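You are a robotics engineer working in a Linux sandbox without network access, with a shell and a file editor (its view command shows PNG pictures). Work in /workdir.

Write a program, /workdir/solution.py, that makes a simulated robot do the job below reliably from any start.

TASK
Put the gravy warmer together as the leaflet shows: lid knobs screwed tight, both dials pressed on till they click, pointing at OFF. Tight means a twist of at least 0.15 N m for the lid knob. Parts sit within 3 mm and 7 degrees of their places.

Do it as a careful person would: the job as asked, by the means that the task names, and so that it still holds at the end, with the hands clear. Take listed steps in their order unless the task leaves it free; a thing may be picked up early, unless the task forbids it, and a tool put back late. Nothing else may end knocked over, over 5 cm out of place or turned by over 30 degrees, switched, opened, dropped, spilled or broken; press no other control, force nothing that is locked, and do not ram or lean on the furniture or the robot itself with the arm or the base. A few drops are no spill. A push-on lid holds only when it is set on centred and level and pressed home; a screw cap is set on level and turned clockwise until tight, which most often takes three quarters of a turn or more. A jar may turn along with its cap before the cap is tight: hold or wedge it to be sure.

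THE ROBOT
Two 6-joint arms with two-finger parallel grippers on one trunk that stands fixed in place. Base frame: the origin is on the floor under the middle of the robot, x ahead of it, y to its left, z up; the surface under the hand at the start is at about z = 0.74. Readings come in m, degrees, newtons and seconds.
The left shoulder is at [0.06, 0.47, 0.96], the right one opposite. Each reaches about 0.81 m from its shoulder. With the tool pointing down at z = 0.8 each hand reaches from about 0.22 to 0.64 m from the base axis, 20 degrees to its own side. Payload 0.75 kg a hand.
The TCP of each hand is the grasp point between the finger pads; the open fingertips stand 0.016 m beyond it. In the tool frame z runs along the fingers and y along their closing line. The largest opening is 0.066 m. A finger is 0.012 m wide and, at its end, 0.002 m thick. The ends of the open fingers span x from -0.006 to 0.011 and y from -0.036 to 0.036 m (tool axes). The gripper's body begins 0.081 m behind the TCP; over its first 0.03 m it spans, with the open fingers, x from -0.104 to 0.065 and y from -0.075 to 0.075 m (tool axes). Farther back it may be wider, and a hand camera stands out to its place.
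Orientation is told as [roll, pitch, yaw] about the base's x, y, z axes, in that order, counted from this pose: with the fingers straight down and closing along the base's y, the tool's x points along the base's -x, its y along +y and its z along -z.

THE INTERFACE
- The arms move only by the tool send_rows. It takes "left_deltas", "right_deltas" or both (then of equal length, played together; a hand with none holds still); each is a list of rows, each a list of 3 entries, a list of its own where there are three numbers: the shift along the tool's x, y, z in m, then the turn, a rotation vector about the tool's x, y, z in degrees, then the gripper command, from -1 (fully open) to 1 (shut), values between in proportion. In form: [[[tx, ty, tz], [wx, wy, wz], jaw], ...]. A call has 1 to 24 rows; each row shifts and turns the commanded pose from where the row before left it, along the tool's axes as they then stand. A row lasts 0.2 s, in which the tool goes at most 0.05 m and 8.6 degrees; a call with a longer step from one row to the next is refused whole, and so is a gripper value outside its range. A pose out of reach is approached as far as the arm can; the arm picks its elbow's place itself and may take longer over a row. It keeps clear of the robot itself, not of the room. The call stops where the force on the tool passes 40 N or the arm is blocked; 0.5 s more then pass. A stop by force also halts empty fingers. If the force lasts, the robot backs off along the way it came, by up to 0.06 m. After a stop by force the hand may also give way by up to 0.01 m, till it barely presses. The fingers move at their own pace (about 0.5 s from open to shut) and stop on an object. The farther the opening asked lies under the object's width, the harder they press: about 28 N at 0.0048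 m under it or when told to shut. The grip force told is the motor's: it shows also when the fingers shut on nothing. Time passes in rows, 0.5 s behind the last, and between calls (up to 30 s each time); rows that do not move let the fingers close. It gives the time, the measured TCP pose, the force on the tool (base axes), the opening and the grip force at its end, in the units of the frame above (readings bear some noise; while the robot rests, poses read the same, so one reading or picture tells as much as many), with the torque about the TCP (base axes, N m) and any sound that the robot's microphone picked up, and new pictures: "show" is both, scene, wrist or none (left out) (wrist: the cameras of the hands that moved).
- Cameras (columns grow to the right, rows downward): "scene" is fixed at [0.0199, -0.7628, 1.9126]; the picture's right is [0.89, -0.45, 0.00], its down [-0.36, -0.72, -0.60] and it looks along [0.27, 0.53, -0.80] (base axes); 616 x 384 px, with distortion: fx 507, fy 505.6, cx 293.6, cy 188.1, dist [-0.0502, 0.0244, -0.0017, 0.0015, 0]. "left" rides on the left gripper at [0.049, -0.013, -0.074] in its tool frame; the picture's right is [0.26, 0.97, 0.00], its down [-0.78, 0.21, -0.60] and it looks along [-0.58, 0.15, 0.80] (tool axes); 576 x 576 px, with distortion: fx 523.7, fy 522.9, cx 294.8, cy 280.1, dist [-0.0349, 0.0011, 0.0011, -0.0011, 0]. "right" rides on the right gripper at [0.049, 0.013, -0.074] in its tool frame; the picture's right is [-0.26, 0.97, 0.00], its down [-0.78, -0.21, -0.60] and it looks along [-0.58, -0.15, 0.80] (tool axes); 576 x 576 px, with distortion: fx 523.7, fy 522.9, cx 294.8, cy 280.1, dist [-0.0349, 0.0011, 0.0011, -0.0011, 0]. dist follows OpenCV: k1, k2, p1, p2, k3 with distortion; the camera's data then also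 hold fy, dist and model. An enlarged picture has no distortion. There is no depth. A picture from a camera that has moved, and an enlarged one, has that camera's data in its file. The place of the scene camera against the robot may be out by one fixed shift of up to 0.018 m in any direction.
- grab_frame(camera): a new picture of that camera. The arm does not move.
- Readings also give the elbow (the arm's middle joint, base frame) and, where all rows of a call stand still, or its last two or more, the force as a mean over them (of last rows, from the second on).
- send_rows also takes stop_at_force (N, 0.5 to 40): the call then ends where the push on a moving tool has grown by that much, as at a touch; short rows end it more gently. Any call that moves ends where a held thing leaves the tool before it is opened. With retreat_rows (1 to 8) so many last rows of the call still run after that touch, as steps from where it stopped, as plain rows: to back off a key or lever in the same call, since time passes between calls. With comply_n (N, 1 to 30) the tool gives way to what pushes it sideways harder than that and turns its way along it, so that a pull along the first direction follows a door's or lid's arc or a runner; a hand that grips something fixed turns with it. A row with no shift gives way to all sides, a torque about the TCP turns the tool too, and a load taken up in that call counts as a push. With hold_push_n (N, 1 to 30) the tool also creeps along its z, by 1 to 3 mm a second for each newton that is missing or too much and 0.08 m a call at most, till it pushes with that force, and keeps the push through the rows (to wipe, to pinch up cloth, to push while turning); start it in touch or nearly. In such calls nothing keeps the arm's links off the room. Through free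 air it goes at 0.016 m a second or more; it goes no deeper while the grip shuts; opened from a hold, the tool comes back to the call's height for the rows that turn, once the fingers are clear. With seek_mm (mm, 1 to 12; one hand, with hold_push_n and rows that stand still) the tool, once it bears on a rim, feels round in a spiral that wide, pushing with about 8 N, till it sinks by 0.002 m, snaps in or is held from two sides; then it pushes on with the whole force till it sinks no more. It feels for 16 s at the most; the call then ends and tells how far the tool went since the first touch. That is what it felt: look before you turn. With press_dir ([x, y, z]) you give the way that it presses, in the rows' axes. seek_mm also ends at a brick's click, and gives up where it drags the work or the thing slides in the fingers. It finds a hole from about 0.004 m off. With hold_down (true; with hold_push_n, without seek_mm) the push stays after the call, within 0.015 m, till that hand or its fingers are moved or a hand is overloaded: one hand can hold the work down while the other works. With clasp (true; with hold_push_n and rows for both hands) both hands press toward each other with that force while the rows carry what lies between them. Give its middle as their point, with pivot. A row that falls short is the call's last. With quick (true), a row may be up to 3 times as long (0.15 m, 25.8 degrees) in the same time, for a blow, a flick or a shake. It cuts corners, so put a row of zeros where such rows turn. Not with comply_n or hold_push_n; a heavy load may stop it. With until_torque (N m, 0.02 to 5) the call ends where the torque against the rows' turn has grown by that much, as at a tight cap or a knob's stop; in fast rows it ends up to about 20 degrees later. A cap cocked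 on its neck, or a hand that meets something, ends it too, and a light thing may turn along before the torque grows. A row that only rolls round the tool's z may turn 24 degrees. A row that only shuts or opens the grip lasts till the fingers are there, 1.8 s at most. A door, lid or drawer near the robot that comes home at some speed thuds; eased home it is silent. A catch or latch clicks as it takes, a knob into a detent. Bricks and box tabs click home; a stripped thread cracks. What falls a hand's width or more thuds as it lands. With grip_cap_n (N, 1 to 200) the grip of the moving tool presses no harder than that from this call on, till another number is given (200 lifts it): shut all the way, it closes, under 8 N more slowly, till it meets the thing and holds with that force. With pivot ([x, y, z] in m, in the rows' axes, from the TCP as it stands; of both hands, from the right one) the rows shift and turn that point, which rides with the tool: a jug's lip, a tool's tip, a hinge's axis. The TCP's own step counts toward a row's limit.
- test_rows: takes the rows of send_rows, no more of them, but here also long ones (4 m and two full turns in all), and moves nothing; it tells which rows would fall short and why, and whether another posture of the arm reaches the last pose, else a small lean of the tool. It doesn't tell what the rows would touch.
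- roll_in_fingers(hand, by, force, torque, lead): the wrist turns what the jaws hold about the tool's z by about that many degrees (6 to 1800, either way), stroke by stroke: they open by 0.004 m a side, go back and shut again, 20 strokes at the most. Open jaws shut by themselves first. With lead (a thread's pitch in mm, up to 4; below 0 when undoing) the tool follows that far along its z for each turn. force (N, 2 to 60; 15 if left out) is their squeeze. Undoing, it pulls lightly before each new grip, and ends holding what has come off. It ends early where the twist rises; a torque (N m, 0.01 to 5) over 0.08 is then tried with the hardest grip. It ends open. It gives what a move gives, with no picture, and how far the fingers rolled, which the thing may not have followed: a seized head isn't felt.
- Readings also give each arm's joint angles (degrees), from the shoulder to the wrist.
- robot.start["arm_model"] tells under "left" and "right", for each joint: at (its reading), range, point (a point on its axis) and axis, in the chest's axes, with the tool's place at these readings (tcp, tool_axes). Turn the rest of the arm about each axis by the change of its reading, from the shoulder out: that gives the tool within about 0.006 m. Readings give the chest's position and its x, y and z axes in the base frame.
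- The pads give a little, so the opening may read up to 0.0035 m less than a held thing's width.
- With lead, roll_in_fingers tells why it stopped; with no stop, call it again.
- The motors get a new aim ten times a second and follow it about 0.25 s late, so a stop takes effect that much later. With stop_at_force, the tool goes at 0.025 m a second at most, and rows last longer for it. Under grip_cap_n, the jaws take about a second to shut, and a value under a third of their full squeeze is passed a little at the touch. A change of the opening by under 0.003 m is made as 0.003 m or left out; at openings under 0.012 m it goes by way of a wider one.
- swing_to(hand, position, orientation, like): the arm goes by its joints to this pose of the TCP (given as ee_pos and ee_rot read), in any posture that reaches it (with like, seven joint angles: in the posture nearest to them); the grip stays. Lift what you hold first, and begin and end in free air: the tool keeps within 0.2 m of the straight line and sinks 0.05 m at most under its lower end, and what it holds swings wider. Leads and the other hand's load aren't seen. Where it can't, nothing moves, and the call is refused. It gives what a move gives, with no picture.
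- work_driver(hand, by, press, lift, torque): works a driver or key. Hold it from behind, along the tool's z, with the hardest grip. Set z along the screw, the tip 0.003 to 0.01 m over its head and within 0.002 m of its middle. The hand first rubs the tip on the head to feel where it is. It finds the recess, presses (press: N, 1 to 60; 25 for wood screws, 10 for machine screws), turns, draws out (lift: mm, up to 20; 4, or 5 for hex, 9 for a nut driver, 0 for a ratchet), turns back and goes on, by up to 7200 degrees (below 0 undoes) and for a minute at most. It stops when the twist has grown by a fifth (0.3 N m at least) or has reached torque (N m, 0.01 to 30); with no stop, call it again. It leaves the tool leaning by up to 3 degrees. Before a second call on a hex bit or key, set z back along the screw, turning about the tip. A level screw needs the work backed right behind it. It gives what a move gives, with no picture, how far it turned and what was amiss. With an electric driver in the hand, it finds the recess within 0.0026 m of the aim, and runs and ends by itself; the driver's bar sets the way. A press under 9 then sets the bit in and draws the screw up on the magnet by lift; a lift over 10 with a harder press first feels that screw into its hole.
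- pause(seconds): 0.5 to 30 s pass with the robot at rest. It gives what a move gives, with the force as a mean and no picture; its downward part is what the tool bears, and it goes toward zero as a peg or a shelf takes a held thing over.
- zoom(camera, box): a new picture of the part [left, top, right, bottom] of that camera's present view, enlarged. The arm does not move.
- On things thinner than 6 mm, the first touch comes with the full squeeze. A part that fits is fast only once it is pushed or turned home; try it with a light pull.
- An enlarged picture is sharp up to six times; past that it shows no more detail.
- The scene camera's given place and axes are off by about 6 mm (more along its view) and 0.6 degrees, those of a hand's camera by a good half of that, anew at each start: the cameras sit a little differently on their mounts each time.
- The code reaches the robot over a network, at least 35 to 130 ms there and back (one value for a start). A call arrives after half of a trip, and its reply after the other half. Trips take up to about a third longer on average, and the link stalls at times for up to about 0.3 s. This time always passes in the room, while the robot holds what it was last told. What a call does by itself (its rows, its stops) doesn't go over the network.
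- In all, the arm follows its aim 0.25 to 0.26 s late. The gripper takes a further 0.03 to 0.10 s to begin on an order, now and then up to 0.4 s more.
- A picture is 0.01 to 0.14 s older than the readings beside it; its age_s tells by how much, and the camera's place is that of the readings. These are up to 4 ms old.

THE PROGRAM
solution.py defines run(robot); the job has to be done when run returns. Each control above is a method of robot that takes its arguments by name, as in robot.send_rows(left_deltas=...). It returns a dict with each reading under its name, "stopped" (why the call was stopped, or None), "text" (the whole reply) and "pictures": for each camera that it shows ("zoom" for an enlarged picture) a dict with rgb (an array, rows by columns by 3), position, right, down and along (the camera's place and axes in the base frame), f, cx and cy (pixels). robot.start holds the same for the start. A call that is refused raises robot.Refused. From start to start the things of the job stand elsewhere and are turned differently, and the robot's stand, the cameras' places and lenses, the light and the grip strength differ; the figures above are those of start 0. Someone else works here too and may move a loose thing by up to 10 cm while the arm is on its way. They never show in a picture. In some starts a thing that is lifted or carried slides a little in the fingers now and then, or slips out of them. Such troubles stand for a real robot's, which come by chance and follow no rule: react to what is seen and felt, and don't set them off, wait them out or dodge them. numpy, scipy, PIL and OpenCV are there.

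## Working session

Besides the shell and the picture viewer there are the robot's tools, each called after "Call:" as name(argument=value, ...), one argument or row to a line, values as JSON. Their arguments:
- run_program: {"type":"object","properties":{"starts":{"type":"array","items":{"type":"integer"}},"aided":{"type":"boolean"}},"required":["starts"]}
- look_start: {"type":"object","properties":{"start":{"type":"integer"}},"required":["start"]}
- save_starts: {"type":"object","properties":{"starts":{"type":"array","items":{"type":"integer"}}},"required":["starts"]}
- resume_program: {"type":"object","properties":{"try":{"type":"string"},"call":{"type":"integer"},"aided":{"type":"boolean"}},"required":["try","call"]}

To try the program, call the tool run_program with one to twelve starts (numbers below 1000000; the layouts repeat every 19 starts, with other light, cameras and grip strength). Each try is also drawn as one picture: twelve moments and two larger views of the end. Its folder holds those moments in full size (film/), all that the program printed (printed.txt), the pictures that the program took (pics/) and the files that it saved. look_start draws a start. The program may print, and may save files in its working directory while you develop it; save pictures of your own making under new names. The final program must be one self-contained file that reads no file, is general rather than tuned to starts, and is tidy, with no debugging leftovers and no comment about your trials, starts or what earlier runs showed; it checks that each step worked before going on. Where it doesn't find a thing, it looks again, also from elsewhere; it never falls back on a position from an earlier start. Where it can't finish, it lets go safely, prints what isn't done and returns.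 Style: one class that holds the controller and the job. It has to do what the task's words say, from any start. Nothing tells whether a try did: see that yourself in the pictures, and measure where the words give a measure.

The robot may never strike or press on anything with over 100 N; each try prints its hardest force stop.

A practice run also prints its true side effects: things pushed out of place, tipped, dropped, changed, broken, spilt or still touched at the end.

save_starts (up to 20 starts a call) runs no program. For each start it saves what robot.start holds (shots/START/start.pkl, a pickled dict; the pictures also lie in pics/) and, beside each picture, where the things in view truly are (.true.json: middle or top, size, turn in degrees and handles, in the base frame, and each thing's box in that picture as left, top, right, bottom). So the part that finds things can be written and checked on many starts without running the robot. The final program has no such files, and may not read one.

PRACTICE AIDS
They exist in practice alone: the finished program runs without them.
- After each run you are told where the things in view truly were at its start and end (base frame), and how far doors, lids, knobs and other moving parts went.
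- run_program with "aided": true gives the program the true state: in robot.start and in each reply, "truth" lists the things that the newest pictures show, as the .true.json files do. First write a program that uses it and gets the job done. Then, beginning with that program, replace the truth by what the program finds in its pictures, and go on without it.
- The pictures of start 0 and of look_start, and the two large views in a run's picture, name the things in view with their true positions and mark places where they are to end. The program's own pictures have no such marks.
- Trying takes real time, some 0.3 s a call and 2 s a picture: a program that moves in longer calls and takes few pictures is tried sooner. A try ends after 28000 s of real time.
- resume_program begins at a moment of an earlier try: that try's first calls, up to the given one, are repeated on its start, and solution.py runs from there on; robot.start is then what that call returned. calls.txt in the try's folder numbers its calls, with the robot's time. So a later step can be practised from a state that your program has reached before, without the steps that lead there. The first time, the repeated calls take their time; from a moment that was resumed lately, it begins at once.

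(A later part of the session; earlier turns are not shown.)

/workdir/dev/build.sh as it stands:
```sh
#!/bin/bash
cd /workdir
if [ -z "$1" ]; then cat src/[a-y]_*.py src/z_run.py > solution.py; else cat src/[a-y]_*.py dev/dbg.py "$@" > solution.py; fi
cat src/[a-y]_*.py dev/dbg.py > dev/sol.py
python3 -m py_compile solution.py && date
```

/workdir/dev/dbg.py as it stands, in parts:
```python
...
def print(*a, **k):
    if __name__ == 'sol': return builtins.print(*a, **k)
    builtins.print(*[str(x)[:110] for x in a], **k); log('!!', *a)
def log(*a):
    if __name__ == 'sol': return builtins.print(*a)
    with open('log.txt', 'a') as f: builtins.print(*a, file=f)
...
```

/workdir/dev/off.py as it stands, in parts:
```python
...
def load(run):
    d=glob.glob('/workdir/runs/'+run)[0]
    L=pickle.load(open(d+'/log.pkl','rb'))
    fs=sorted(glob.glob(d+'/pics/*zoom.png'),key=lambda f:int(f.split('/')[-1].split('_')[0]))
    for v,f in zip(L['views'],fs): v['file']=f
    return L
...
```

```bash
cd /workdir && cat src/g_job.py src/z_run.py
```

```text
    # ------------------------------------------------------------ turning and pressing

    def stance(self, part):
        """The arm and the hold that turn a standing part farthest in one stroke, and the spins between which they can."""
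        ways, choices = holds(part)[0], []
        for arm in self.arms:
            costs = self.grasps(arm, part, shift(*part.pose[:3, 3]), ways, lifted=False)[1]
            for count in range(3, STROKE // 10 + 2):
                worst = ndimage.maximum_filter1d(costs, count, mode='wrap', origin=-(count // 2))
                way, low = np.unravel_index(worst.argmin(), worst.shape)
                stance = Record(arm=arm, hold=ways[way], low=10.0 * low, high=10.0 * (low + count - 1))
                choices.append((worst.min() + 30 / (count - 1), stance))
        cost, stance = min(choices, key=lambda choice: choice[0])
        if cost > 35:
            raise Setback(f'no arm can turn the {part.kind}')
        return stance

    @staticmethod
    def spun(part, stance, spin):
        return shift(*part.pose[:3, 3]) @ turn(z=spin) @ inverse(stance.hold)

    def orbit(self, part, stance, start, end, push=0.0, drift=(0, 0)):
        """Swings the hand about a part's axis from one spin to another; returns the twist that it then feels."""
        arm, rows = stance.arm, abs(end - start) / (4.5 if push else 7.0)
        level = shift(z=(self.tool(arm) - self.spun(part, stance, start))[2, 3] if push else 0)
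        tools = [shift(*share * np.r_[drift, -0.15 * push]) @ level @ self.spun(part, stance, start + (end - start) * share)
                 for share in np.r_[0, eased(rows)]]
        self.follow(arm, self.readings_for(arm, tools), push)
        return arm.torque[2] + np.cross((self.tool(arm) - part.pose)[:3, 3] / 1000, arm.force)[2]

    def regrip(self, part, stance, spin):
        """Centres the open fingers on a part and shuts them."""
        self.settle(stance.arm, self.track(stance.arm, part, self.spun(part, stance, spin)), within=(1.2, 1.8))
        self.close_on(stance.arm, part)

    def off_error(self, pose):
        """How far a dial at this pose has to turn to point at OFF."""
        return wrap(self.state[27] - heading(pose[:3, 0]))

    def point_at_off(self, dial):
        stance = self.stance(dial)
        arm, middle = stance.arm, (stance.low + stance.high) / 2
        self.reach_round(arm, dial, self.spun(dial, stance, middle))
        spin = middle
        for _ in range(10):
            if abs(self.off_error(dial.pose)) < 2.0:
                break
            half = np.clip(self.off_error(dial.pose) / 2, stance.low - middle, stance.high - middle)
            self.orbit(dial, stance, spin, middle - half)
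            self.regrip(dial, stance, middle - half)
            spin = middle + half
            self.orbit(dial, stance, middle - half, spin, push=0.5)
            dial.pose = dial.pose @ turn(z=2 * half)
            self.set_jaws(arm, KINDS['dial'].width + SLACK)
            self.measure(arm, dial, NEAR)
        self.let_go(arm)
        return arm

    def press_home(self, dial):
        """Presses on a dial with the fingertips, harder and harder until it clicks."""
        ways = np.array(list(product(range(0, 360, 15), LEANS)))
        tips = FINGERTIPS + np.outer(np.sign(ways[:, 1]), [5, 0, 0])
        top = apply(dial.pose, UP * KINDS['dial'].shape.height)
        tools = np.array([hand_pose(*way, top) @ shift(*-tip) for way, tip in zip(ways, tips)])
        costs = np.array([self.pose_costs(arm, tools, 12.0, 5.0, self.lying(dial)) for arm in self.arms])
        which, way = np.unravel_index((costs + (ways[:, 1] / 30) ** 2).argmin(), costs.shape)
        arm, tool = self.arms[which], tools[way]
        self.approach(arm, backed(tool))
        tool = self.track(arm, dial, tool)
        self.set_jaws(arm, 12.0)
        self.glide(arm, shift(z=14) @ tool)
        self.glide(arm, shift(z=5) @ tool, 5)
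        self.settle(arm, shift(z=4) @ tool)
        self.glide(arm, tool, 3, push=1.5)
        self.sounds = []
        for push in (8, 14, 19, 24, 28, 32, 35):
            self.follow(arm, [arm.q] * 3, push)
            dial.fast = any('snap' in sound or 'click' in sound for sound in self.sounds)
            if dial.fast or norm(arm.force) > 35:
                break
        self.set_jaws(arm, 12.0)
        self.glide(arm, shift(z=15) @ tool, 8)
        self.let_go(arm)
        if not dial.fast:
            raise Setback('the dial did not click')
        return arm

    def set_dial(self, dial):
        """Turns a dial that is on its shaft to OFF and presses it home."""
        if abs(self.off_error(dial.pose)) > (5 if dial.fast else 2.5):
            self.verify(self.point_at_off(dial), dial)
        if abs(self.off_error(dial.pose)) < 4 and not dial.fast:
            self.verify(self.press_home(dial), dial)
        if abs(self.off_error(dial.pose)) > 5 or not dial.fast:
            raise Setback('the dial does not point at OFF')

    def start_thread(self, arm):
        """Turns the knob that has just been set on its stud as far as the present grip allows."""
        knob, arm.load = arm.load, None
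        axis = Record(pose=shift(*knob.pose[:3, 3]))
        stance = Record(arm=arm, hold=inverse(self.tool(arm)) @ axis.pose)
        costs = self.grasps(arm, knob, axis.pose, stance.hold[None], lifted=False)[1][0]
        steps = np.cumprod(costs[:-13:-1] < costs[0] + 3).sum()
        knob.stance, knob.twists = None, []
        self.orbit(axis, stance, 0, -10 * steps, push=5.0)

    @staticmethod
    def firm_strokes(knob):
        """How many strokes in a row have met a tight knob's twist, counted beyond that of the first, free strokes."""
        return int(np.cumprod([felt - np.median(knob.twists[:5]) > TIGHT for felt in knob.twists[::-1]]).sum())

    def offsets(self, station):
        """How far the crock and the lid stand from the middle of their well."""
        return [(apply(self.fitted(kind, station).pose, UP * height) - apply(self.warmer(), WELLS[station]))[:2]
                for kind, height in (('crock', 72), ('lid', 6))]

    def wind(self, knob):
        """Turns a knob clockwise for some strokes, each of which also steers the lid toward its middle.

        The hand bears down meanwhile, which keeps the lid from turning along until the twist is well past tight.
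        """
        stance, (crock, lid) = knob.stance, self.offsets(knob.station)
        arm, spin = stance.arm, stance.high
        self.reach_round(arm, knob, self.spun(knob, stance, spin))
        home, habit = knob.pose[:2, 3] + crock / 2 - lid, np.zeros(2)
        for stroke in range(12):
            firm, overdue = self.firm_strokes(knob), len(knob.twists) * (stance.high - stance.low) > 1900
            if stroke and (firm >= 3 or stroke >= 9 and not firm):
                break
            start = min(stance.high, stance.low + 70) if firm or overdue else stance.high
            if stroke:
                self.orbit(knob, stance, spin, start)
            self.regrip(knob, stance, start)
            miss = np.clip(home - knob.pose[:2, 3], -2, 2)
            habit = np.clip(habit + 0.4 * miss, -1.5, 1.5)
            spin, push = stance.low, 14.0 if firm or overdue else 10.0
            knob.twists.append(self.orbit(knob, stance, start, spin, push, miss + habit))
            self.set_jaws(arm, KINDS['knob'].width + SLACK)
        self.let_go(arm)

    def screw_down(self, knob):
        """Winds a knob on until it sits on its collar and has held against three firm twists; then centres the lid."""
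        stance = knob.stance = knob.stance or self.stance(knob)
        while not knob.fast and (len(knob.twists) - 6) * (stance.high - stance.low) < 2800:
            self.wind(knob)
            self.verify(stance.arm, knob)
            gap = (knob.pose - self.fitted('collar', knob.station).pose)[2, 3] - KINDS['collar'].shape.height
            knob.fast = self.firm_strokes(knob) >= 3 and gap < 1.2
        for limit in (1.6, 1.8, 2.0, 2.2):
            crock, lid = self.offsets(knob.station)
            if max(norm(crock) - 0.4, norm(lid), norm(lid - crock)) > limit:
                self.centre(knob)
                self.verify(stance.arm, knob)

    def centre(self, knob):
        """Slides a lid by its knob to the middle of the well, after nudging the crock there if that stands off."""
        stance, (crock, lid) = knob.stance, self.offsets(knob.station)
        arm, spin = stance.arm, (stance.low + stance.high) / 2
        self.reach_round(arm, knob, self.spun(knob, stance, spin))
        well = knob.pose[:2, 3] - lid
        for goal in [well - 2 * unit(crock), well] if norm(crock) > 1.7 else [well + crock / 2]:
            for _ in range(3):
                if norm(goal - knob.pose[:2, 3]) > 0.8:
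                    self.regrip(knob, stance, spin)
                    self.measure(arm, knob, NEAR)
                    miss = np.clip(goal - knob.pose[:2, 3], -6, 6)
                    self.settle(arm, shift(*miss + 0.4 * unit(miss)) @ self.tool(arm), within=(0.7, 2.5))
                    self.set_jaws(arm, KINDS['knob'].width + SLACK)
                    self.measure(arm, knob, NEAR)
        self.let_go(arm)

    # ------------------------------------------------------------ the job

    def fitted(self, kind, station):
        return next((part for part in self.parts if part.kind == kind and part.station == station), None)

    def seat(self, kind, station):
        """The pose in which a part belongs: over its shaft, in its well, in its crock or on its lid's stud."""
        seat = self.warmer() @ shift(*(SHAFTS if kind == 'dial' else WELLS)[station] + UP * KINDS[kind].seat)
        guide = KINDS[kind].base and self.fitted('crock' if kind == 'lid' else 'lid', station)
        if guide and self.seated(guide):
            seat[:2, 3] = apply(guide.pose, UP * (seat - guide.pose)[2, 3])[:2]
        return seat

    def seated(self, part):
        """Whether a part is down in its well or crock, or on its shaft or stud."""
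        if part.pose is None:
            return False
        kind, (x, y, z) = KINDS[part.kind], (part.pose - self.seat(part.kind, part.station))[:3, 3]
        low, high = -kind.sinks - 4, 3.5 - kind.sinks * (part.kind == 'crock')
        return np.hypot(x, y) < 7 and low < z < high and tilt(part.pose) < min(6.5, 150 / kind.shape.radius)

    def inspect(self, arm, station, part):
        """Sees where the warmer stands now and then, if one is given, how a part and those under it sit."""
        self.doubt[24:, 24:] += variances(1.5, 1.5, 0.05, 0.5)
        dial = part is not None and part.kind == 'dial'
        for aside, lean in ((0, 0), (40, 15), (-40, 15), (0, -20)):
            self.check_warmer(arm, SHAFTS[station] if dial else (SHAFTS[station] + 2 * WELLS[station]) / 3 + 30 * UP,
                              220 if dial else 270, aside, lean)
            stack, under = [], part
            while under:
                stack, under = [under] + stack, self.fitted(KINDS[under.kind].base, station)
            seen = [self.measure(arm, p, NEAR, FAR) for p in stack]
            if all(seen) and (not dial or part.pointer_seen):
                return
        for unseen in (p for p, shown in zip(stack, seen) if not shown):
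            self.examine(arm, unseen)

    def verify(self, arm, part):
        self.inspect(arm, part.station, part)
        if not self.seated(part):
            raise Setback(f'the {part.kind} does not sit right')

    def install(self, part):
        """Puts one part in its place, unless it is there already, and makes it fast."""
        if self.on_warmer(part.pose):
            self.inspect(self.nearer_arm(middle_of(part)), part.station, part)
        if not self.seated(part):
            part.fast = False
            arm = self.bring(part)
            if part.kind == 'knob':
                self.start_thread(arm)
            self.let_go(arm)
            if part.kind == 'crock':
                part.pose = self.seat('crock', part.station) @ shift(z=-KINDS['crock'].sinks)
            self.verify(arm, part)
        if part.kind == 'dial':
            self.set_dial(part)
        if part.kind == 'knob':
            self.screw_down(part)

    def persist(self, step, part=None):
        """Does a step; after a setback it frees the hands, finds what is missing and tries again another way."""
        self.snags = []
        for attempt in range(8):
            try:
                if attempt or any(arm.load for arm in self.arms):
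                    self.recover()
                if part is None:
                    return step()
                self.search(part)
                return step(part)
            except Setback as setback:
                print(f'Setback: {setback}.')
                self.snags += [self.tool(arm) for arm in self.arms if not arm.parked]

    def allot(self, kind):
        """Gives the two parts of a kind their stations, the easier way round; returns them, the harder one first."""
        parts = [part for part in self.parts if part.kind == kind]
        for part in parts:
            self.persist(self.search, part)
        orders = [(0, 1)] if kind == 'crock' else [(0, 1), (1, 0)]
        costs = np.array([[0 if part.pose is None else self.route(part, self.seat(kind, station))[0]
                           for part, station in zip(parts, order)] for order in orders])
        best = np.minimum(costs, 99).sum(1).argmin()
        for part, station in zip(parts, orders[best]):
            part.station = station
        return parts if costs[best, 0] > costs[best, 1] else parts[::-1]

    def unfinished(self):
        """What is not as the leaflet shows it."""
        for kind, station in product(KINDS, (0, 1)):
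            part = self.fitted(kind, station)
            if not (part and self.seated(part)):
                yield f'the {kind} on the {SIDES[station]} side is not in its place'
            elif kind in ('dial', 'knob') and not part.fast:
                yield f'the {kind} on the {SIDES[station]} side is loose'
            elif kind == 'dial' and abs(self.off_error(part.pose)) > 6:
                yield f'the dial on the {SIDES[station]} side does not point at OFF'

    def assemble(self):
        for part in self.lying():
            if KINDS[part.kind].base:
                self.persist(self.move_out, part)
        for kind, details in KINDS.items():
            for part in self.allot(kind):
                if not details.base or self.seated(self.fitted(details.base, part.station)):
                    self.persist(self.install, part)
        for part in self.parts:         # a last look at everything, which mends what later work has shifted
            if part.fast:
                self.persist(self.install, part)

    def retire(self):
        for arm in self.arms:
            self.park(arm)

    def run(self):
        self.persist(self.survey)
        if self.table:
            self.assemble()
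        self.persist(self.recover)
        self.persist(self.retire)
        print('\n'.join(f'Not done: {what}.' for what in self.unfinished()) or 'The gravy warmer is put together.')


def run(robot):
    WarmerAssembly(robot).run()
```

```bash
cd /workdir && cat dev/dbg.py dev/main.py dev/ed.py dev/chk.py dev/lg; cat dev/dry.sh; ls runs | tail -15
```

```text
import pickle, time, builtins, traceback
np.set_printoptions(precision=1, suppress=True, linewidth=200)
def print(*a, **k):
    if __name__ == 'sol': return builtins.print(*a, **k)
    builtins.print(*[str(x)[:110] for x in a], **k); log('!!', *a)
def log(*a):
    if __name__ == 'sol': return builtins.print(*a)
    with open('log.txt', 'a') as f: builtins.print(*a, file=f)
LAST = [None]; _fit_pose = fit_pose
def fit_pose(*a, **k):
    LAST[0] = _fit_pose(*a, **k); return LAST[0]
class Spy:
    def __init__(s, robot):
        s.r = robot; s.start = robot.start; s.Refused = robot.Refused; s.n = 0; s.truth = robot.start.get('truth'); s.log = []; s.t = 0
    def __getattr__(s, name):
        def call(**kw):
            r = getattr(s.r, name)(**kw); s.n += 1; s.t = r.get('time', s.t)
            if r.get('truth') and name == 'zoom': s.truth = r['truth']
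            s.log.append(dict(n=s.n, call=name, **{k: v for k, v in r.items() if k not in ('pictures', 'text') and (k != 'truth' or name == 'zoom')}))
            if r.get('heard'): log('   #%d HEARD' % s.n, r['heard'])
            if r.get('stopped'): log('   #%d STOPPED' % s.n, r['stopped'])
            return r
        return call
class Dev(WarmerAssembly):
    def __init__(s, robot):
        s.views = []; s.stack = [""]; s.snaps = []
        super().__init__(Spy(robot))
    def say(s, *a): log('%d' % s.robot.n + ' ' * len(s.stack), *a)
    def look(s, arm, *a, **k):
        v = super().look(arm, *a, **k); v.n = s.robot.n
        v.d = dict(n=v.n, arm=arm.name, q=v.q, pose=v.pose, tool=s.tool(arm), focal=v.focal, centre=v.centre, width=v.width, state=s.state.copy(), cmd=arm.command, tag='/'.join(s.stack[-2:]), fits=[], parts=[dict(vars(p)) for p in s.parts])
        s.views.append(v.d)
        return v
    def true(s, kind, near):
        c = [t for t in s.robot.truth or [] if t['name'].endswith(kind)]
        t = min(c, key=lambda t: norm(np.array(t['centre']) * 1000 - near)) if c else None
        return t if t and norm(np.array(t['centre']) * 1000 - near) < 70 else None
    def fit_part(s, view, kind, pose, *a, **k):
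        f = super().fit_part(view, kind, pose, *a, **k); s.last = f
        if s.stack[-1:] != ['identify']: view.d['fits'].append((kind, f.pose, f.match, f.hits, pose))
        return f
    def identify(s, view, kinds, spot, *a):
        s.stack.append('identify'); f = super().identify(view, kinds, spot, *a); s.stack.pop()
        s.say('identify', spot, f and (f.kind, '%.2f' % f.match, f.pose[:3, 3], round(tilt(f.pose))))
        if f: view.d['fits'].append((f.kind, f.pose, f.match, f.hits, f.pose))
        return f
    def measure(s, arm, part, *a):
        b = part.pose; m = middle_of(part); ok = super().measure(arm, part, *a); t = s.true(part.kind, m)
        s.say('m', part.kind, '%.2f/%d' % (s.last.match, s.last.count), '' if ok else 'FAIL', 'd', middle_of(part) - m, 'tilt %.1f' % tilt(part.pose),
              *(('w', (inverse(s.warmer()) @ part.pose)[:3, 3]) if s.on_warmer(part.pose) else (part.pose[:3, 3],)), 'off %.1f %s' % (s.off_error(part.pose), part.pointer_seen) if part.kind == 'dial' else '',
              *(('T', np.array(t['centre']) * 1000 - middle_of(part), t['tilt'], t['yaw']) if t else ()))
        return ok
    def learn(s, predict, slack, view, model, *a, **k):
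        b = s.state; ok = super().learn(predict, slack, view, model, *a, **k)
        s.say('learn', ok, '%.2f/%d' % (LAST[0].match, LAST[0].count), (s.state - b)[24:])
        return ok
    def settle(s, arm, pose, point=FINGERTIPS, *a, **k):
        n = s.robot.n; b = apply(s.tool(arm), point) - apply(pose, point); r = super().settle(arm, pose, point, *a, **k)
        s.say('settle', s.robot.n - n, b, apply(s.tool(arm), point) - apply(pose, point)); return r
    def glide(s, arm, pose, *a, **k):
        super().glide(arm, pose, *a, **k)
        if s.stack[-1] in ('place', 'press_home', 'put_down'): s.say('glide', apply(s.tool(arm), FINGERTIPS) - apply(pose, FINGERTIPS), 'F', arm.force.round(), 'e%d' % arm.q[2])
    def follow(s, arm, path, push=0.0):
        super().follow(arm, path, push)
        if push and s.stack[-1] == 'press_home': s.say('push', push, (inverse(s.warmer()) @ s.tool(arm) @ shift(*FINGERTIPS))[:3, 3], 'F', arm.force)
    def orbit(s, part, stance, start, end, push=0.0, drift=(0, 0)):
        r = super().orbit(part, stance, start, end, push, drift); arm = stance.arm
        if push or end < start or arm.jaw > .9: s.say('orbit %d..%d push %.0f twist %.2f' % (start, end, push, r), apply(s.tool(arm), FINGERTIPS) - apply(s.spun(part, stance, end), FINGERTIPS), 'dr', np.array(drift), 'F', arm.force.round(), 'e%d' % arm.q[2])
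        return r
    def base_offset(s, *a):
        s.stack.append('base'); r = super().base_offset(*a); s.stack.pop(); s.say('base', r, '%.2f/%d' % (LAST[0].match, LAST[0].count)); return r
    def route(s, part, seat):
        t = time.time(); r = super().route(part, seat)
        s.say('route', part.kind, part.index, 'cost %.1f' % r[0], r[1].name, 'lean %d' % round(np.degrees(np.arctan2(r[2][2, 0], -r[2][0, 0]))), 'direct' if r[3] is seat else ('via', r[3][:3, 3], round(tilt(r[3]))), '%.1fs' % (time.time() - t)); return r
    def stance(s, part):
        r = super().stance(part); s.say('stance', r.arm.name, 'lean %d' % round(np.degrees(np.arcsin(inverse(r.hold)[0, 2]))), r.low, r.high); return r
    def close_on(s, arm, part):
        try: super().close_on(arm, part)
        finally: s.say('closed %.1f' % arm.width)
    def take_over(s, arm):
        n, b = s.robot.n, s.tool(arm); super().take_over(arm)
        d = (s.tool(arm) - b)[:3, 3]
        if n == s.robot.n or norm(d) > 1.5: s.say('sync', 'REFUSED' if n == s.robot.n else d)
    def offsets(s, st):
        r = super().offsets(st); s.say('offsets', *r); return r
    def snap(s):
        s.snaps.append((s.robot.n, pickle.dumps({k: v for k, v in vars(s).items() if k not in ('robot', 'views', 'snaps', 'table', 'last', 'stack')})))
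    def save(s):
        pickle.dump(dict(views=s.views, log=s.robot.log, snaps=s.snaps, table=s.table, state=s.state, arms=s.arms, parts=s.parts, truth0=s.robot.start.get('truth')), open('log.pkl', 'wb'))
def _wrap(name):
    def f(s, *a, **k):
        if name == 'install': s.snap(); s.save()
        s.say('>', name, *[getattr(x, 'name', None) or getattr(x, 'kind', '') + str(getattr(x, 'station', '')) for x in a if isinstance(x, Record)], 't=%d' % s.robot.t)
        s.stack.append(name); n = len(s.stack)
        try: return getattr(WarmerAssembly, name)(s, *a, **k)
        finally: del s.stack[n - 1:]
    setattr(Dev, name, f)
for _n in 'survey notice search examine inspect install pick place recover point_at_off press_home screw_down start_thread centre find_warmer wind put_down second_sight'.split(): _wrap(_n)
def resumed(robot, path, n):
    L = pickle.load(open(path, 'rb')); s = Dev.__new__(Dev)
    s.views = []; s.stack = [""]; s.snaps = []; s.robot = Spy(robot); s.table = L['table']; s.robot.n = n
    vars(s).update(pickle.loads(dict(L['snaps'])[n])); s.read(robot.start)
    return s
def run(robot):
    j = Dev(robot)
    try: j.run()
    except Exception: log(traceback.format_exc()); raise
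    finally: j.save(); log('END', j.robot.n, j.robot.t)
def sub(f,*pairs):
    f='/workdir/src/'+[x for x in __import__('os').listdir('/workdir/src') if x.startswith(f+'_')][0] if len(f)==1 else f
    s=open(f).read()
    for a,b in zip(pairs[::2],pairs[1::2]):
        assert s.count(a)==1,(f,a,s.count(a)); s=s.replace(a,b)
    open(f,'w').write(s)
def redef(f,name,text):
    import re
    f='/workdir/src/'+[x for x in __import__('os').listdir('/workdir/src') if x.startswith(f+'_')][0]
    s=open(f).read(); m=re.search(r'^( *)def %s\('%name,s,re.M); n=len(m.group(1))
    e=re.compile(r'\n\n+(?= {0,%d}\S)|\n*\Z'%n).search(s,m.start())
    open(f,'w').write(s[:m.start()]+text.strip('\n')+s[e.start():] if text else s[:m.start()]+s[e.end():])
from off import *
def check(r):
    L=pickle.load(open(r+'/log.pkl','rb')); last={}; W=None
    for e in L['log']:
        T=e.get('truth') or []
        for t in T:
            if t['name']=='gravy warmer': W=shift(t['centre'][0]*1000,t['centre'][1]*1000,DECK)@turn(z=t['yaw']); wy=t['yaw']; last.setdefault('w0',W)
        if W is None: continue
        for t in T:
            k=t['name'].split()[-1]
            if k in KINDS and 'centre' in t:
                p=apply(inverse(W),np.array(t['centre'])*1000); s=int(p[0]>0); d=p-(SHAFTS if k=='dial' else WELLS)[s]-UP*(KINDS[k].seat-KINDS[k].sinks+KINDS[k].shape.height/2)
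                if norm(d)<30: last[k,s]=(d,t['tilt'],wrap(t['yaw']-wy))
    print(r.split('/')[-1],'warmer moved %.1f'%norm((W-last['w0'])[:3,3]))
    for s in (0,1): print('  ',' '.join('%s %s%s%s'%(k[:2],last[k,s][0],' t%d'%last[k,s][1] if last[k,s][1] else '',' off %d'%last[k,s][2] if k=='dial' else '') if (k,s) in last else k+'?' for k in KINDS))
if __name__=='__main__':
    for a in sys.argv[1:]:
        for r in sorted(glob.glob('/workdir/runs/'+a)): check(r)
#!/bin/bash
# lg start from to
f=$(ls -d /workdir/runs/*_start$1 | tail -1)/log.txt
awk -v a=${2:-0} -v b=${3:-99999} '{ if ($1 ~ /^[0-9]+$/) n=$1; if (n>=a && n<=b) print }' $f | sed -E 's/\[ +/[/g; s/ +\]/]/g; s/([^0-9 ]|\.[0-9]) +/\1 /g' | cut -c1-${4:-170}
#!/bin/bash
export OMP_NUM_THREADS=1 OPENBLAS_NUM_THREADS=1
cd /workdir/dev; echo "$@" | tr ' ' '\n' | xargs -P2 -n1 timeout 500 python3 dry.py
020_start132
021_start122
022_start122
023_start135
023_start136
023_start137
023_start139
023_start140
023_start141
023_start142
023_start146
023_start149
023_start150
024_start140
025_start140
```

```bash
cd /workdir && grep -n "centre\|offsets" runs/023_start139/log.txt | cut -c1-120; grep -h "identify" runs/023_start*/log.txt | grep -v None | sed -E "s/.*\('([a-z]+)', '([0-9.]+)'.*/\1 \2/" | sort | awk '{a[$1]=a[$1]" "$2} END{for(k in a) print k, a[k]}'
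```

```text
405:532    offsets [0.  1.9] [-0.2  1. ]
452:615    offsets [0.2 1.3] [-0.8 -0.7]
499:701    offsets [1.3 0.6] [0.4 1.2]
541:782   offsets [ 1. -0.] [0.3 0.5]
542:782   offsets [ 1. -0.] [0.3 0.5]
543:782   offsets [ 1. -0.] [0.3 0.5]
544:782   offsets [ 1. -0.] [0.3 0.5]
581:822    offsets [-0.9  0.1] [-3.3  1.7]
628:927    offsets [0.1 1. ] [ 0.3 -0.8]
654:982   offsets [-0.6  1.7] [-1.   2.5]
655:982   > centre knob0 t=1543
656:982    offsets [-0.6  1.7] [-1.   2.5]
684:1035   offsets [0.4 1.5] [ 0.5 -0.2]
685:1035   offsets [0.4 1.5] [ 0.5 -0.2]
686:1035   offsets [0.4 1.5] [ 0.5 -0.2]
706:1047   offsets [0.2 1.2] [ 0.2 -0.6]
707:1047   > centre knob0 t=1602
708:1047    offsets [0.2 1.2] [ 0.2 -0.6]
736:1096   offsets [0.8 2.1] [0.9 1.7]
737:1096   > centre knob0 t=1648
738:1096    offsets [0.8 2.1] [0.9 1.7]
760:1133   offsets [0.8 1. ] [0.7 0.1]
761:1133   offsets [0.8 1. ] [0.7 0.1]
771:1139   offsets [-1.9 -1.4] [-2.7 -1.1]
772:1139   > centre knob1 t=1687
773:1139    offsets [-1.9 -1.4] [-2.7 -1.1]
819:1245   offsets [3.1 2.8] [4.  3.3]
820:1245   > centre knob1 t=1780
821:1245    offsets [3.1 2.8] [4.  3.3]
849:1291   offsets [0.2 0.8] [-1.7 -0.4]
850:1291   > centre knob1 t=1823
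851:1291    offsets [0.2 0.8] [-1.7 -0.4]
867:1320   offsets [1.5 2.2] [0.5 1.8]
868:1320   > centre knob1 t=1853
869:1320    offsets [1.5 2.2] [0.5 1.8]
dial  0.82 0.84 0.86 0.87 0.87 0.87 0.88 0.88 0.89 0.89 0.90 0.91 0.91 0.91 0.92 0.92 0.93 0.93 0.94 0.95
crock  0.50 0.53 0.56 0.59 0.61 0.62 0.63 0.63 0.64 0.65 0.66 0.66 0.68 0.68 0.70 0.71 0.71 0.72 0.72 0.73 0.73 0.73 0.74 0.75 0.76 0.76 0.77 0.79 0.80
lid  0.65 0.66 0.73 0.74 0.75 0.76 0.77 0.77 0.78 0.78 0.78 0.79 0.80 0.81 0.82 0.82 0.82 0.82 0.82 0.83 0.83 0.85
knob  0.69 0.73 0.80 0.80 0.84 0.87 0.88 0.88 0.89 0.90 0.91 0.92 0.92 0.93 0.93 0.93 0.93 0.93 0.93 0.96
collar  0.63 0.63 0.71 0.74 0.74 0.76 0.80 0.82 0.86 0.87 0.88 0.89 0.89 0.91 0.91 0.92 0.92 0.92 0.94 0.95 0.95 0.96
```

```bash
cd /workdir && sed -n '530,541p;676,706p;761,890p' runs/023_start139/log.txt | sed -E 's/\[ +/[/g; s/ +\]/]/g; s/([^0-9 ]|\.[0-9]) +/\1 /g' | cut -c1-130
```

```text
760    orbit 70..10 push 14 twist 0.67 [-0.6 -2. 0.3] dr [-0.9 -2.3] F [-9. -12. 14.] e51
764    m knob 0.76/220  d [-1.2 -1.3 -0.] tilt 0.5 w [75.1 21.8 48.8] T [-3.3 -6.4 -0.8] 0 -170.0
766    settle 2 [0.9 1. -1.4] [-0.2 -0.1 0.3]
768    closed 32.4
769    orbit 70..10 push 14 twist 0.70 [0.9 -0.2 -0.8] dr [0.5 -0.8] F [-8. -11. 14.] e51
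776   > inspect right knob1 t=1157
778    learn True 0.95/149 [0.1 0. -0. -0.]
779    m crock 0.73/219  d [-0.3 -0.6 0.3] tilt 0.2 w [76. 22.5 -50.8] T [-4.1 -8.3 -1.2] 0 -111.0
780    m lid 0.79/205  d [-0.1 -0.7 0.1] tilt 0.3 w [75.4 23.3 16.5] T [-2.3 -7.9 -1.2] 0 -82.0
781    m collar 0.80/118  d [0.3 -1.3 0.2] tilt 0.4 w [75.7 23.2 38.9] T [-2.7 -7.8 -1.] 0 104.0
782    m knob 0.84/196  d [1. 2.4 -0.7] tilt 0.1 w [76.6 24. 48.] T [-3.4 -8.8 -0.1] 0 138.0
782   offsets [1. -0.] [0.3 0.5]
1021    settle 4 [1.4 -0.3 0.] [0.4 -0.5 0.]
1024    m knob 0.76/197  d [-0.5 -0.5 0.] tilt 0.2 w [-73.4 21.6 48.4] T [-4.1 -5.8 -0.3] 0 5.0
1029   > inspect right knob0 t=1589
1031    learn True 0.93/228 [0.1 -0.2 -0. 0.1]
1032    m crock 0.71/214  d [1.1 -0.2 0.7] tilt 0.3 w [-74.5 23.9 -51.8] T [-3.7 -6.7 -0.2] 0 -106.0
1033    m lid 0.75/203  d [1.5 -2.7 0.8] tilt 0.1 w [-74.5 22.6 16.1] T [-2.9 -6.3 -0.8] 0 83.0
1034    m collar 0.84/108  d [1.6 -2.7 0.6] tilt 0.2 w [-73.1 23.1 37.9] T [-3.1 -6.1 0.1] 0 178.0
1035    m knob 0.83/208  d [-0.6 1.5 -0.9] tilt 0.0 w [-73.7 23.2 47.5] T [-3.6 -7. 0.5] 0 5.0
1035   offsets [0.4 1.5] [0.5 -0.2]
1035   offsets [0.4 1.5] [0.5 -0.2]
1035   offsets [0.4 1.5] [0.5 -0.2]
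1035 > search dial0 t=1591
1035 > install dial0 t=1591
1035  > inspect right dial0 t=1591
1037   learn True 0.93/285 [-0.2 -0.6 -0. -0.]
1038   m dial 0.88/196  d [-1.1 0.6 0.6] tilt 0.2 w [-74.8 -69.6 1.2] off -0.5 True T [-4.4 -6.9 -0.9] 0 12.0
1038 > search dial1 t=1595
1038 > install dial1 t=1595
1038  > inspect right dial1 t=1595
1040   learn True 0.89/160 [-0.3 -0.2 0. -0.]
1041   m dial 0.78/180  d [-0.5 -0. 0.4] tilt 0.2 w [74.2 -71.2 1.5] off -1.0 True T [-2.5 -7. -1.2] 0 13.0
1041 > search knob0 t=1599
1041 > install knob0 t=1599
1041  > inspect right knob0 t=1599
1043   learn True 0.91/229 [0.2 0.9 -0. 0.]
1044   m crock 0.65/211  d [-0.2 -0.3 -1.3] tilt 0.3 w [-74.7 23.8 -53.1] T [-3.2 -6.7 1.1] 0 -106.0
1045   m lid 0.75/210  d [-0.3 -0.4 -1.1] tilt 0.2 w [-75. 22.3 15.] T [-2.3 -6.1 0.3] 0 83.0
1046   m collar 0.91/120  d [-0.3 -0.4 -1.1] tilt 0.0 w [-73.5 22.8 36.8] T [-2.5 -5.9 1.2] 0 178.0
1047   m knob 0.82/210  d [-0.2 -0.3 -1.2] tilt 0.1 w [-74. 22.9 46.3] T [-3. -6.9 1.7] 0 5.0
1047  > screw_down knob0 t=1602
1047   offsets [0.2 1.2] [0.2 -0.6]
1133   offsets [0.8 1.] [0.7 0.1]
1133 > search knob1 t=1683
1133 > install knob1 t=1683
1133  > inspect right knob1 t=1683
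1135   learn True 0.93/153 [1.7 -0.2 0. 0.]
1136   m crock 0.66/220  d [-3. -1.5 -1.2] tilt 0.3 w [72.5 21.7 -52.] T [-1.8 -7.1 0.1] 0 -111.0
1137   m lid 0.75/227  d [-3. -1.5 -1.3] tilt 0.2 w [72.1 22.5 15.2] T [-0.1 -6.6 0.2] 0 -82.0
1138   m collar 0.83/139  d [-2.9 -1.4 -1.4] tilt 0.6 w [72.6 22.4 37.5] T [-0.6 -6.7 0.6] 0 104.0
1139   m knob 0.79/207  d [-2.8 -1.4 -1.4] tilt 0.2 w [73.6 23.2 46.6] T [-1.4 -7.7 1.5] 0 138.0
1139  > screw_down knob1 t=1687
1139   offsets [-1.9 -1.4] [-2.7 -1.1]
1139   > centre knob1 t=1687
1139    offsets [-1.9 -1.4] [-2.7 -1.1]
1144    m knob 0.76/194  d [1.6 -0.9 2.1] tilt 0.3 w [75. 21.9 48.7] T [-3. -6.8 -0.6] 0 138.0
1146    m knob 0.81/222  d [0.1 0.1 0.1] tilt 0.3 w [75.1 22. 48.9] T [-3. -6.9 -0.8] 0 138.0
1147    settle 1 [-0.2 0.1 -1.9] [0.5 0.3 -1.1]
1148    m knob 0.81/222  d [-0.1 -0.1 -0.2] tilt 0.2 w [74.9 22. 48.7] T [-2.9 -6.8 -0.6] 0 138.0
1148    settle 0 [0.5 0.4 -0.9] [0.5 0.4 -0.9]
1150    closed 32.0
1151    m knob 0.80/177  d [0.1 -0.1 0.1] tilt 0.3 w [75. 21.8 48.8] T [-3. -6.7 -0.7] 0 138.0
1158    settle 7 [-4.7 -2.7 0.] [-0.7 1.1 3.]
1161    m knob 0.80/221  d [1.1 1.3 -0.2] tilt 0.3 w [76.4 22.8 48.6] T [-3.1 -6. -0.6] 0 139.0
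1162    m knob 0.78/221  d [-0. 0. 0.] tilt 0.3 w [76.4 22.8 48.7] T [-3.1 -6. -0.6] 0 139.0
1165    settle 3 [3.6 3.3 3.] [-0.6 0.6 -0.8]
1167    closed 32.0
1168    m knob 0.82/177  d [-0.3 0.6 0.1] tilt 0.4 w [76.2 23.4 48.7] T [-2.8 -6.5 -0.7] 0 139.0
1176    settle 8 [-4. -0.7 0.] [-0.4 1.2 3.4]
1179    m knob 0.81/220  d [0.6 -0.6 0.2] tilt 0.4 w [76.7 22.7 48.9] T [-3.4 -6. -0.8] 0 139.0
1180    m knob 0.80/220  d [-0. -0. 0.] tilt 0.4 w [76.7 22.7 48.9] T [-3.4 -6. -0.8] 0 139.0
1183    settle 3 [3.2 3. 3.4] [0.6 -0.8 -0.9]
1185    closed 32.0
1186    m knob 0.82/176  d [0.4 -0.7 -0.1] tilt 0.3 w [76.9 22. 48.8] T [-2.8 -6.3 -0.7] 0 140.0
1188    settle 2 [-2.9 -2.1 0.] [-0.6 -0. 2.3]
1191    m knob 0.79/220  d [-0.3 0.9 -0.1] tilt 0.4 w [76.8 22.9 48.8] T [-3.5 -6.2 -0.7] 0 140.0
1192    m knob 0.80/220  d [-0. -0. 0.] tilt 0.4 w [76.8 22.9 48.8] T [-3.5 -6.1 -0.7] 0 140.0
1193    settle 1 [3.4 2.3 3.] [-0.4 0.2 -1.8]
1195    closed 32.0
1196    m knob 0.81/177  d [-0.5 0.2 0.4] tilt 0.3 w [76.3 23.2 49.1] T [-3. -6.4 -1.] 0 140.0
1202    settle 6 [-2.3 0.5 0.] [-0.8 1.1 0.9]
1205    m knob 0.76/221  d [0.7 -0.1 -0.3] tilt 0.3 w [76.9 23. 48.8] T [-3.6 -6.2 -0.8] 0 141.0
1206    m knob 0.75/221  d [-0. -0. 0.] tilt 0.3 w [76.9 22.9 48.9] T [-3.6 -6.2 -0.8] 0 141.0
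1211    settle 5 [1. 1. -0.2] [-1.2 0.7 -2.]
1213    closed 32.0
1214    m knob 0.81/174  d [-0.7 0.9 -0.] tilt 0.3 w [76.4 24. 48.8] T [-2.9 -6.1 -0.7] 0 141.0
1220    settle 6 [-2.3 1.4 0.] [-1. 0.9 0.3]
1223    m knob 0.80/222  d [0.7 -0.9 -0.3] tilt 0.3 w [76.9 23. 48.5] T [-3.6 -6.3 -0.5] 0 141.0
1224    m knob 0.81/222  d [-0. -0. 0.] tilt 0.3 w [76.9 23. 48.5] T [-3.6 -6.2 -0.5] 0 141.0
1224    settle 0 [0.2 0.4 -1.1] [0.2 0.4 -1.1]
1226    closed 32.0
1227    m knob 0.83/178  d [-0.1 0.1 0.] tilt 0.3 w [76.8 23. 48.6] T [-3.5 -6.3 -0.5] 0 141.0
1231    settle 4 [-1.7 0.4 0.] [-0.3 0.9 1.5]
1234    m knob 0.76/221  d [0.5 -0.3 0.4] tilt 0.3 w [77.2 22.7 49.] T [-3. -6. -0.9] 0 141.0
1239   > inspect right knob1 t=1777
1241    learn True 0.96/143 [-1. -0.7 -0. 0.]
1242    m crock 0.68/220  d [5.3 4.4 2.9] tilt 0.3 w [78.9 24.9 -49.1] T [-6. -9.8 -2.8] 0 -113.0
1243    m lid 0.81/139  d [6.6 4.3 3.2] tilt 0.4 w [79.7 25.3 18.4] T [-3.7 -8.3 -3.] 0 -79.0
1244    m collar 0.80/146  d [6.8 4.5 3.] tilt 0.5 w [80.2 25.2 40.5] T [-4.3 -9.4 -2.4] 0 107.0
1245    m knob 0.82/199  d [2.9 4. 0.7] tilt 0.4 w [81. 26. 49.7] T [-4.8 -9.3 -1.6] 0 141.0
1245   offsets [3.1 2.8] [4. 3.3]
1245   > centre knob1 t=1780
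1245    offsets [3.1 2.8] [4. 3.3]
1250    m knob 0.80/167  d [-2.1 -3. -1.] tilt 0.3 w [78.2 23.5 48.7] T [-2.8 -6.3 -0.6] 0 141.0
1252    m knob 0.83/201  d [-0.3 0.1 0.2] tilt 0.2 w [77.9 23.7 48.9] T [-2.4 -6.4 -0.8] 0 141.0
1253    settle 1 [1. -0.9 -0.1] [0.1 0.8 1.1]
1254    m knob 0.82/206  d [0.3 -0. 0.2] tilt 0.2 w [78.3 23.6 49.1] T [-2.8 -6.4 -0.9] 0 141.0
1254    settle 0 [-0.1 0.8 0.9] [-0.1 0.8 0.9]
1256    closed 32.0
1257    m knob 0.86/162  d [-0.6 0.5 -0.4] tilt 0.3 w [77.8 24.2 48.7] T [-3.2 -6.9 -0.6] 0 141.0
1259    settle 2 [5.5 5.4 0.] [0.5 0.1 -0.1]
1262    m knob 0.85/203  d [-4.7 -5.1 0.1] tilt 0.4 w [72.1 20.3 48.8] T [-3.5 -5.8 -0.7] 0 141.0
1263    m knob 0.79/220  d [-0. -0. -0.] tilt 0.4 w [72.1 20.3 48.8] T [-3.5 -5.8 -0.7] 0 141.0
1264    settle 1 [0.4 1.1 2.] [0.3 -0.6 0.5]
1266    closed 32.0
1267    m knob 0.84/178  d [0.9 -1. 0.1] tilt 0.3 w [72.7 19.1 48.8] T [-3.4 -5.8 -0.7] 0 141.0
1268    settle 1 [-0.1 -2.7 0.] [-0.2 0.4 0.7]
1271    m knob 0.76/221  d [0.3 3.7 -0.] tilt 0.3 w [73.8 22.7 48.8] T [-3.7 -6.5 -0.7] 0 141.0
1272    m knob 0.81/221  d [-0. -0. 0.] tilt 0.3 w [73.8 22.7 48.8] T [-3.6 -6.5 -0.7] 0 141.0
1272    settle 0 [-1.1 0.1 1.3] [-1.1 0.1 1.3]
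1274    closed 32.0
1275    m knob 0.79/180  d [-0.2 0.5 0.2] tilt 0.4 w [73.7 23.1 49.1] T [-3.4 -6.9 -0.9] 0 141.0
1277    settle 2 [-0. 2.2 0.] [-0.4 0.6 0.4]
1280    m knob 0.78/221  d [-0.2 -2.2 -0.3] tilt 0.3 w [73. 21. 48.7] T [-3.3 -6.8 -0.6] 0 141.0
1285   > inspect right knob1 t=1821
1287    learn True 0.87/151 [0.4 0.3 -0. 0.]
1288    m crock 0.74/219  d [-3.1 -2. -0.8] tilt 0.1 w [75.3 23.6 -49.9] T [-4.3 -9.1 -2.] 0 -113.0
1289    m lid 0.73/215  d [-5.7 -3.7 -0.8] tilt 0.3 w [73.3 22.9 17.6] T [-3.4 -8.9 -2.2] 0 -79.0
1290    m collar 0.78/59  d [-5.5 -3.7 -1.] tilt 0.5 w [74.1 22.9 39.5] T [-4.2 -9.1 -1.4] 0 107.0
1291    m knob 0.84/196  d [1. 2.8 0.2] tilt 0.2 w [74.7 23.5 48.9] T [-4.6 -9.9 -0.8] 0 141.0
1291   offsets [0.2 0.8] [-1.7 -0.4]
1291   > centre knob1 t=1823
1291    offsets [0.2 0.8] [-1.7 -0.4]
1296    m knob 0.83/162  d [-1.3 -2.8 -0.1] tilt 0.3 w [72.8 21.1 48.8] T [-3.3 -7.1 -0.7] 0 141.0
1298    m knob 0.83/212  d [0.2 -0.1 -0.] tilt 0.4 w [73. 20.9 48.8] T [-3.6 -7. -0.7] 0 141.0
1298    settle 0 [1. 0. -0.4] [1. 0. -0.4]
1299    m knob 0.81/211  d [-0.3 -0.2 0.2] tilt 0.4 w [72.7 20.8 49.] T [-3.3 -6.8 -0.9] 0 141.0
1301    settle 2 [1.2 0.3 -0.6] [-0.3 1. 0.6]
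1303    closed 32.0
1304    m knob 0.85/171  d [-0.1 0.1 -0.2] tilt 0.4 w [72.6 20.9 48.8] T [-3.2 -5.9 -0.7] 0 141.0
1306    settle 2 [-2.5 -1.1 0.] [-0.5 -0.2 0.]
1309    m knob 0.79/214  d [2. 1.7 -0.1] tilt 0.3 w [74.9 22.1 48.7] T [-3.2 -6.5 -0.6] 0 141.0
1314   > inspect right knob1 t=1851
1316    learn True 0.93/148 [-0.3 -0.2 -0. 0.]
1317    m crock 0.67/220  d [1.5 1.4 0.4] tilt 0.2 w [77.2 24.6 -49.5] T [-4.5 -9.3 -2.4] 0 -113.0
1318    m lid 0.91/170  d [2.2 2.2 0.5] tilt 0.4 w [76. 24.6 18.1] T [-3.2 -8.9 -2.6] 0 -79.0
1319    m collar 0.84/135  d [2.1 2.2 0.6] tilt 0.4 w [76.6 24.5 40.1] T [-4. -9.1 -1.9] 0 107.0
1320    m knob 0.85/195  d [1.7 3.6 0.6] tilt 0.3 w [77.4 25.3 49.3] T [-4.6 -9.9 -1.1] 0 141.0
1320   offsets [1.5 2.2] [0.5 1.8]
1320   > centre knob1 t=1853
1320    offsets [1.5 2.2] [0.5 1.8]
1325    m knob 0.80/150  d [-1. -3.2 -0.5] tilt 0.2 w [75.7 22.3 48.8] T [-3.6 -6.7 -0.6] 0 141.0
1327    m knob 0.85/207  d [-0.2 -0.1 0.1] tilt 0.3 w [75.5 22.2 48.9] T [-3.4 -6.6 -0.8] 0 141.0
1327    settle 0 [1.2 0.1 -0.7] [1.2 0.1 -0.7]
1328    m knob 0.83/209  d [-0.1 -0.1 0.1] tilt 0.3 w [75.4 22.2 49.] T [-3.3 -6.5 -0.8] 0 141.0
1330    settle 2 [1.3 0.3 -0.7] [-0.1 0.1 -1.1]
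1332    closed 32.0
1333    m knob 0.86/168  d [0.3 -0.4 -0.1] tilt 0.4 w [75.5 21.7 48.9] T [-3.6 -6.2 -0.7] 0 141.0
1336    settle 3 [2.1 3.4 0.] [0.5 0. -0.1]
1339    m knob 0.75/209  d [-1.7 -3.3 0.] tilt 0.3 w [73.2 19. 48.9] T [-2.9 -5.9 -0.7] 0 141.0
1340    m knob 0.76/215  d [-0. -0. -0.] tilt 0.3 w [73.1 18.9 48.9] T [-2.9 -5.9 -0.7] 0 141.0
1340    settle 0 [0.3 0.6 0.1] [0.3 0.6 0.1]
1342    closed 32.0
1343    m knob 0.82/171  d [0.4 0.6 0.8] tilt 0.5 w [73.7 19.5 49.6] T [-3.2 -6.5 -1.4] 0 141.0
1345    settle 2 [-0.7 -1.6 0.] [0.6 -0.2 -0.]
1348    m knob 0.79/216  d [1.3 1.7 -0.6] tilt 0.3 w [75.3 20.8 49.] T [-3.5 -6.2 -0.8] 0 141.0
1353   > inspect right knob1 t=1889
1355    learn True 0.90/150 [0.4 -0.2 -0. -0.]
1356    m crock 0.72/219  d [-1.9 -2.1 -1.2] tilt 0.2 w [74.8 22.9 -50.7] T [-4. -7.9 -1.1] 0 -113.0
1357    m lid 0.82/218  d [-1.1 -2.5 -1.3] tilt 0.2 w [74.3 22.4 16.8] T [-2.6 -7.2 -1.3] 0 -79.0
1358    m collar 0.84/100  d [-1.3 -2.7 -1.] tilt 0.3 w [74.8 22.2 39.1] T [-2.2 -8.2 -0.9] 0 107.0
1359    m knob 0.83/202  d [-0. 2.3 -0.9] tilt 0.1 w [75.8 23.1 48.1] T [-3.9 -8.2 0.1] 0 141.0
```

```bash
cd /workdir && cat dev/off.py dev/show.py; python3 - <<'E'
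import pickle,sys
sys.path.insert(0,'dev')
L=pickle.load(open('runs/023_start139/log.pkl','rb'))
e=[e for e in L['log'] if e['n']==1137][0]
for t in e['truth'][:4]: print(t)
E
```

```text
import sys,glob,json,pickle
sys.path.insert(0,'/workdir/dev')
from sol import *
class Fake:
    Refused=Exception
    def __init__(s,k=0): s.start=pickle.load(open('/workdir/shots/%d/start.pkl'%k,'rb'))
def job(k=0): return WarmerAssembly(Fake(k))
def load(run):
    d=glob.glob('/workdir/runs/'+run)[0]
    L=pickle.load(open(d+'/log.pkl','rb'))
    fs=sorted(glob.glob(d+'/pics/*zoom.png'),key=lambda f:int(f.split('/')[-1].split('_')[0]))
    for v,f in zip(L['views'],fs): v['file']=f
    return L
def view_of(L,d,edges=True):
    v=Record(**d); v.arm=[a for a in L['arms'] if a.name==d['arm']][0]
    v.rgb=cv2.imread(d['file'])[...,::-1].copy()
    hidden=sum(hull_mask(v,apply(v.tool,finger_points(s,side,v.width))) for s in FINGER_SOLIDS for side in (1,-1))
    v.clear=cv2.erode((hidden==0).astype(np.uint8),np.ones((11,11)),borderValue=0)
    return prepare_edges(v) if edges else v
def draw(v,pose,model,im=None,col=(0,255,0)):
    im=v.rgb[...,::-1].copy() if im is None else im
    for p in project(v,apply(pose,model(apply(inverse(pose),v.pose[:3,3]))[:,:3])):
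        if abs(p).max()<3000: cv2.circle(im,tuple(int(round(c*16)) for c in p),12,col,-1,cv2.LINE_AA,4)
    return im
def sheet(ims,cols,size=None,out='/workdir/v/a.png'):
    ims=[cv2.resize(i,(size,size),interpolation=cv2.INTER_AREA) if size else i for i in ims]
    while len(ims)%cols: ims.append(ims[0]*0)
    cv2.imwrite(out,np.vstack([np.hstack(ims[i:i+cols]) for i in range(0,len(ims),cols)]))
def label(im,s,y=22,sc=.7):
    cv2.putText(im,s,(4,y),0,sc,(0,0,0),4,cv2.LINE_AA); cv2.putText(im,s,(4,y),0,sc,(0,255,255),1,cv2.LINE_AA); return im
from off import *
def show(run,pick):
    L=load(run); ims=[]
    for d in L['views']:
        if pick(d):
            v=view_of(L,d,False); im=v.rgb[...,::-1].copy()
            im[cv2.morphologyEx(v.clear,cv2.MORPH_GRADIENT,np.ones((2,2)))>0]=(255,0,255)
            for name,pose,m,h,prior in d['fits']:
                if PRIOR: draw(v,prior,lambda e:outline(KINDS[name].shape,e),im,(255,128,0))
                draw(v,pose,lambda e:outline(KINDS[name].shape,e),im)
            ims.append(label(im[::-1,::-1].copy(),'%d %s %s'%(d['n'],d['tag'].split('/')[-1],' '.join('%.2f'%f[2] for f in d['fits'])),30,1.1))
    return ims
PRIOR='P' in __import__('os').environ
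if __name__=='__main__':
    ims=[]
    for r,e in zip(sys.argv[3::2],sys.argv[4::2]):
        r=sorted(glob.glob('/workdir/runs/*_start'+r))[-1].split('/')[-1] if r.isdigit() else r
        ims+=show(r,lambda d:eval(e,dict(n=d['n'],tag=d['tag'],d=d,k=d['fits'][0][0] if d['fits'] else '')))
    sheet(ims[:60],int(sys.argv[1]),int(sys.argv[2]))
{'name': 'gravy warmer', 'centre': [0.523, -0.066, 0.786], 'size': [0.3, 0.196, 0.093], 'yaw': 12.0, 'tilt': 0, 'foot_top_z': [0.74, 0.833]}
{'name': 'red crock', 'centre': [0.445, -0.058, 0.808], 'size': [0.12, 0.12, 0.077], 'yaw': -106.0, 'tilt': 0, 'foot_top_z': [0.77, 0.847]}
{'name': 'crock lid', 'centre': [0.592, -0.026, 0.858], 'size': [0.108, 0.108, 0.041], 'yaw': -82.0, 'tilt': 0, 'foot_top_z': [0.838, 0.879]}
{'name': 'knob collar', 'centre': [0.446, -0.058, 0.865], 'size': [0.027, 0.028, 0.01], 'yaw': 178.0, 'tilt': 0, 'foot_top_z': [0.86, 0.87]}
```

```bash
cd /workdir && dev/build.sh dev/main.py && cd dev && python3 show.py 3 480 139 "n in (778,1135,1241,1031,1043,1355)"
```

```text
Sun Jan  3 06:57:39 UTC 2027
```

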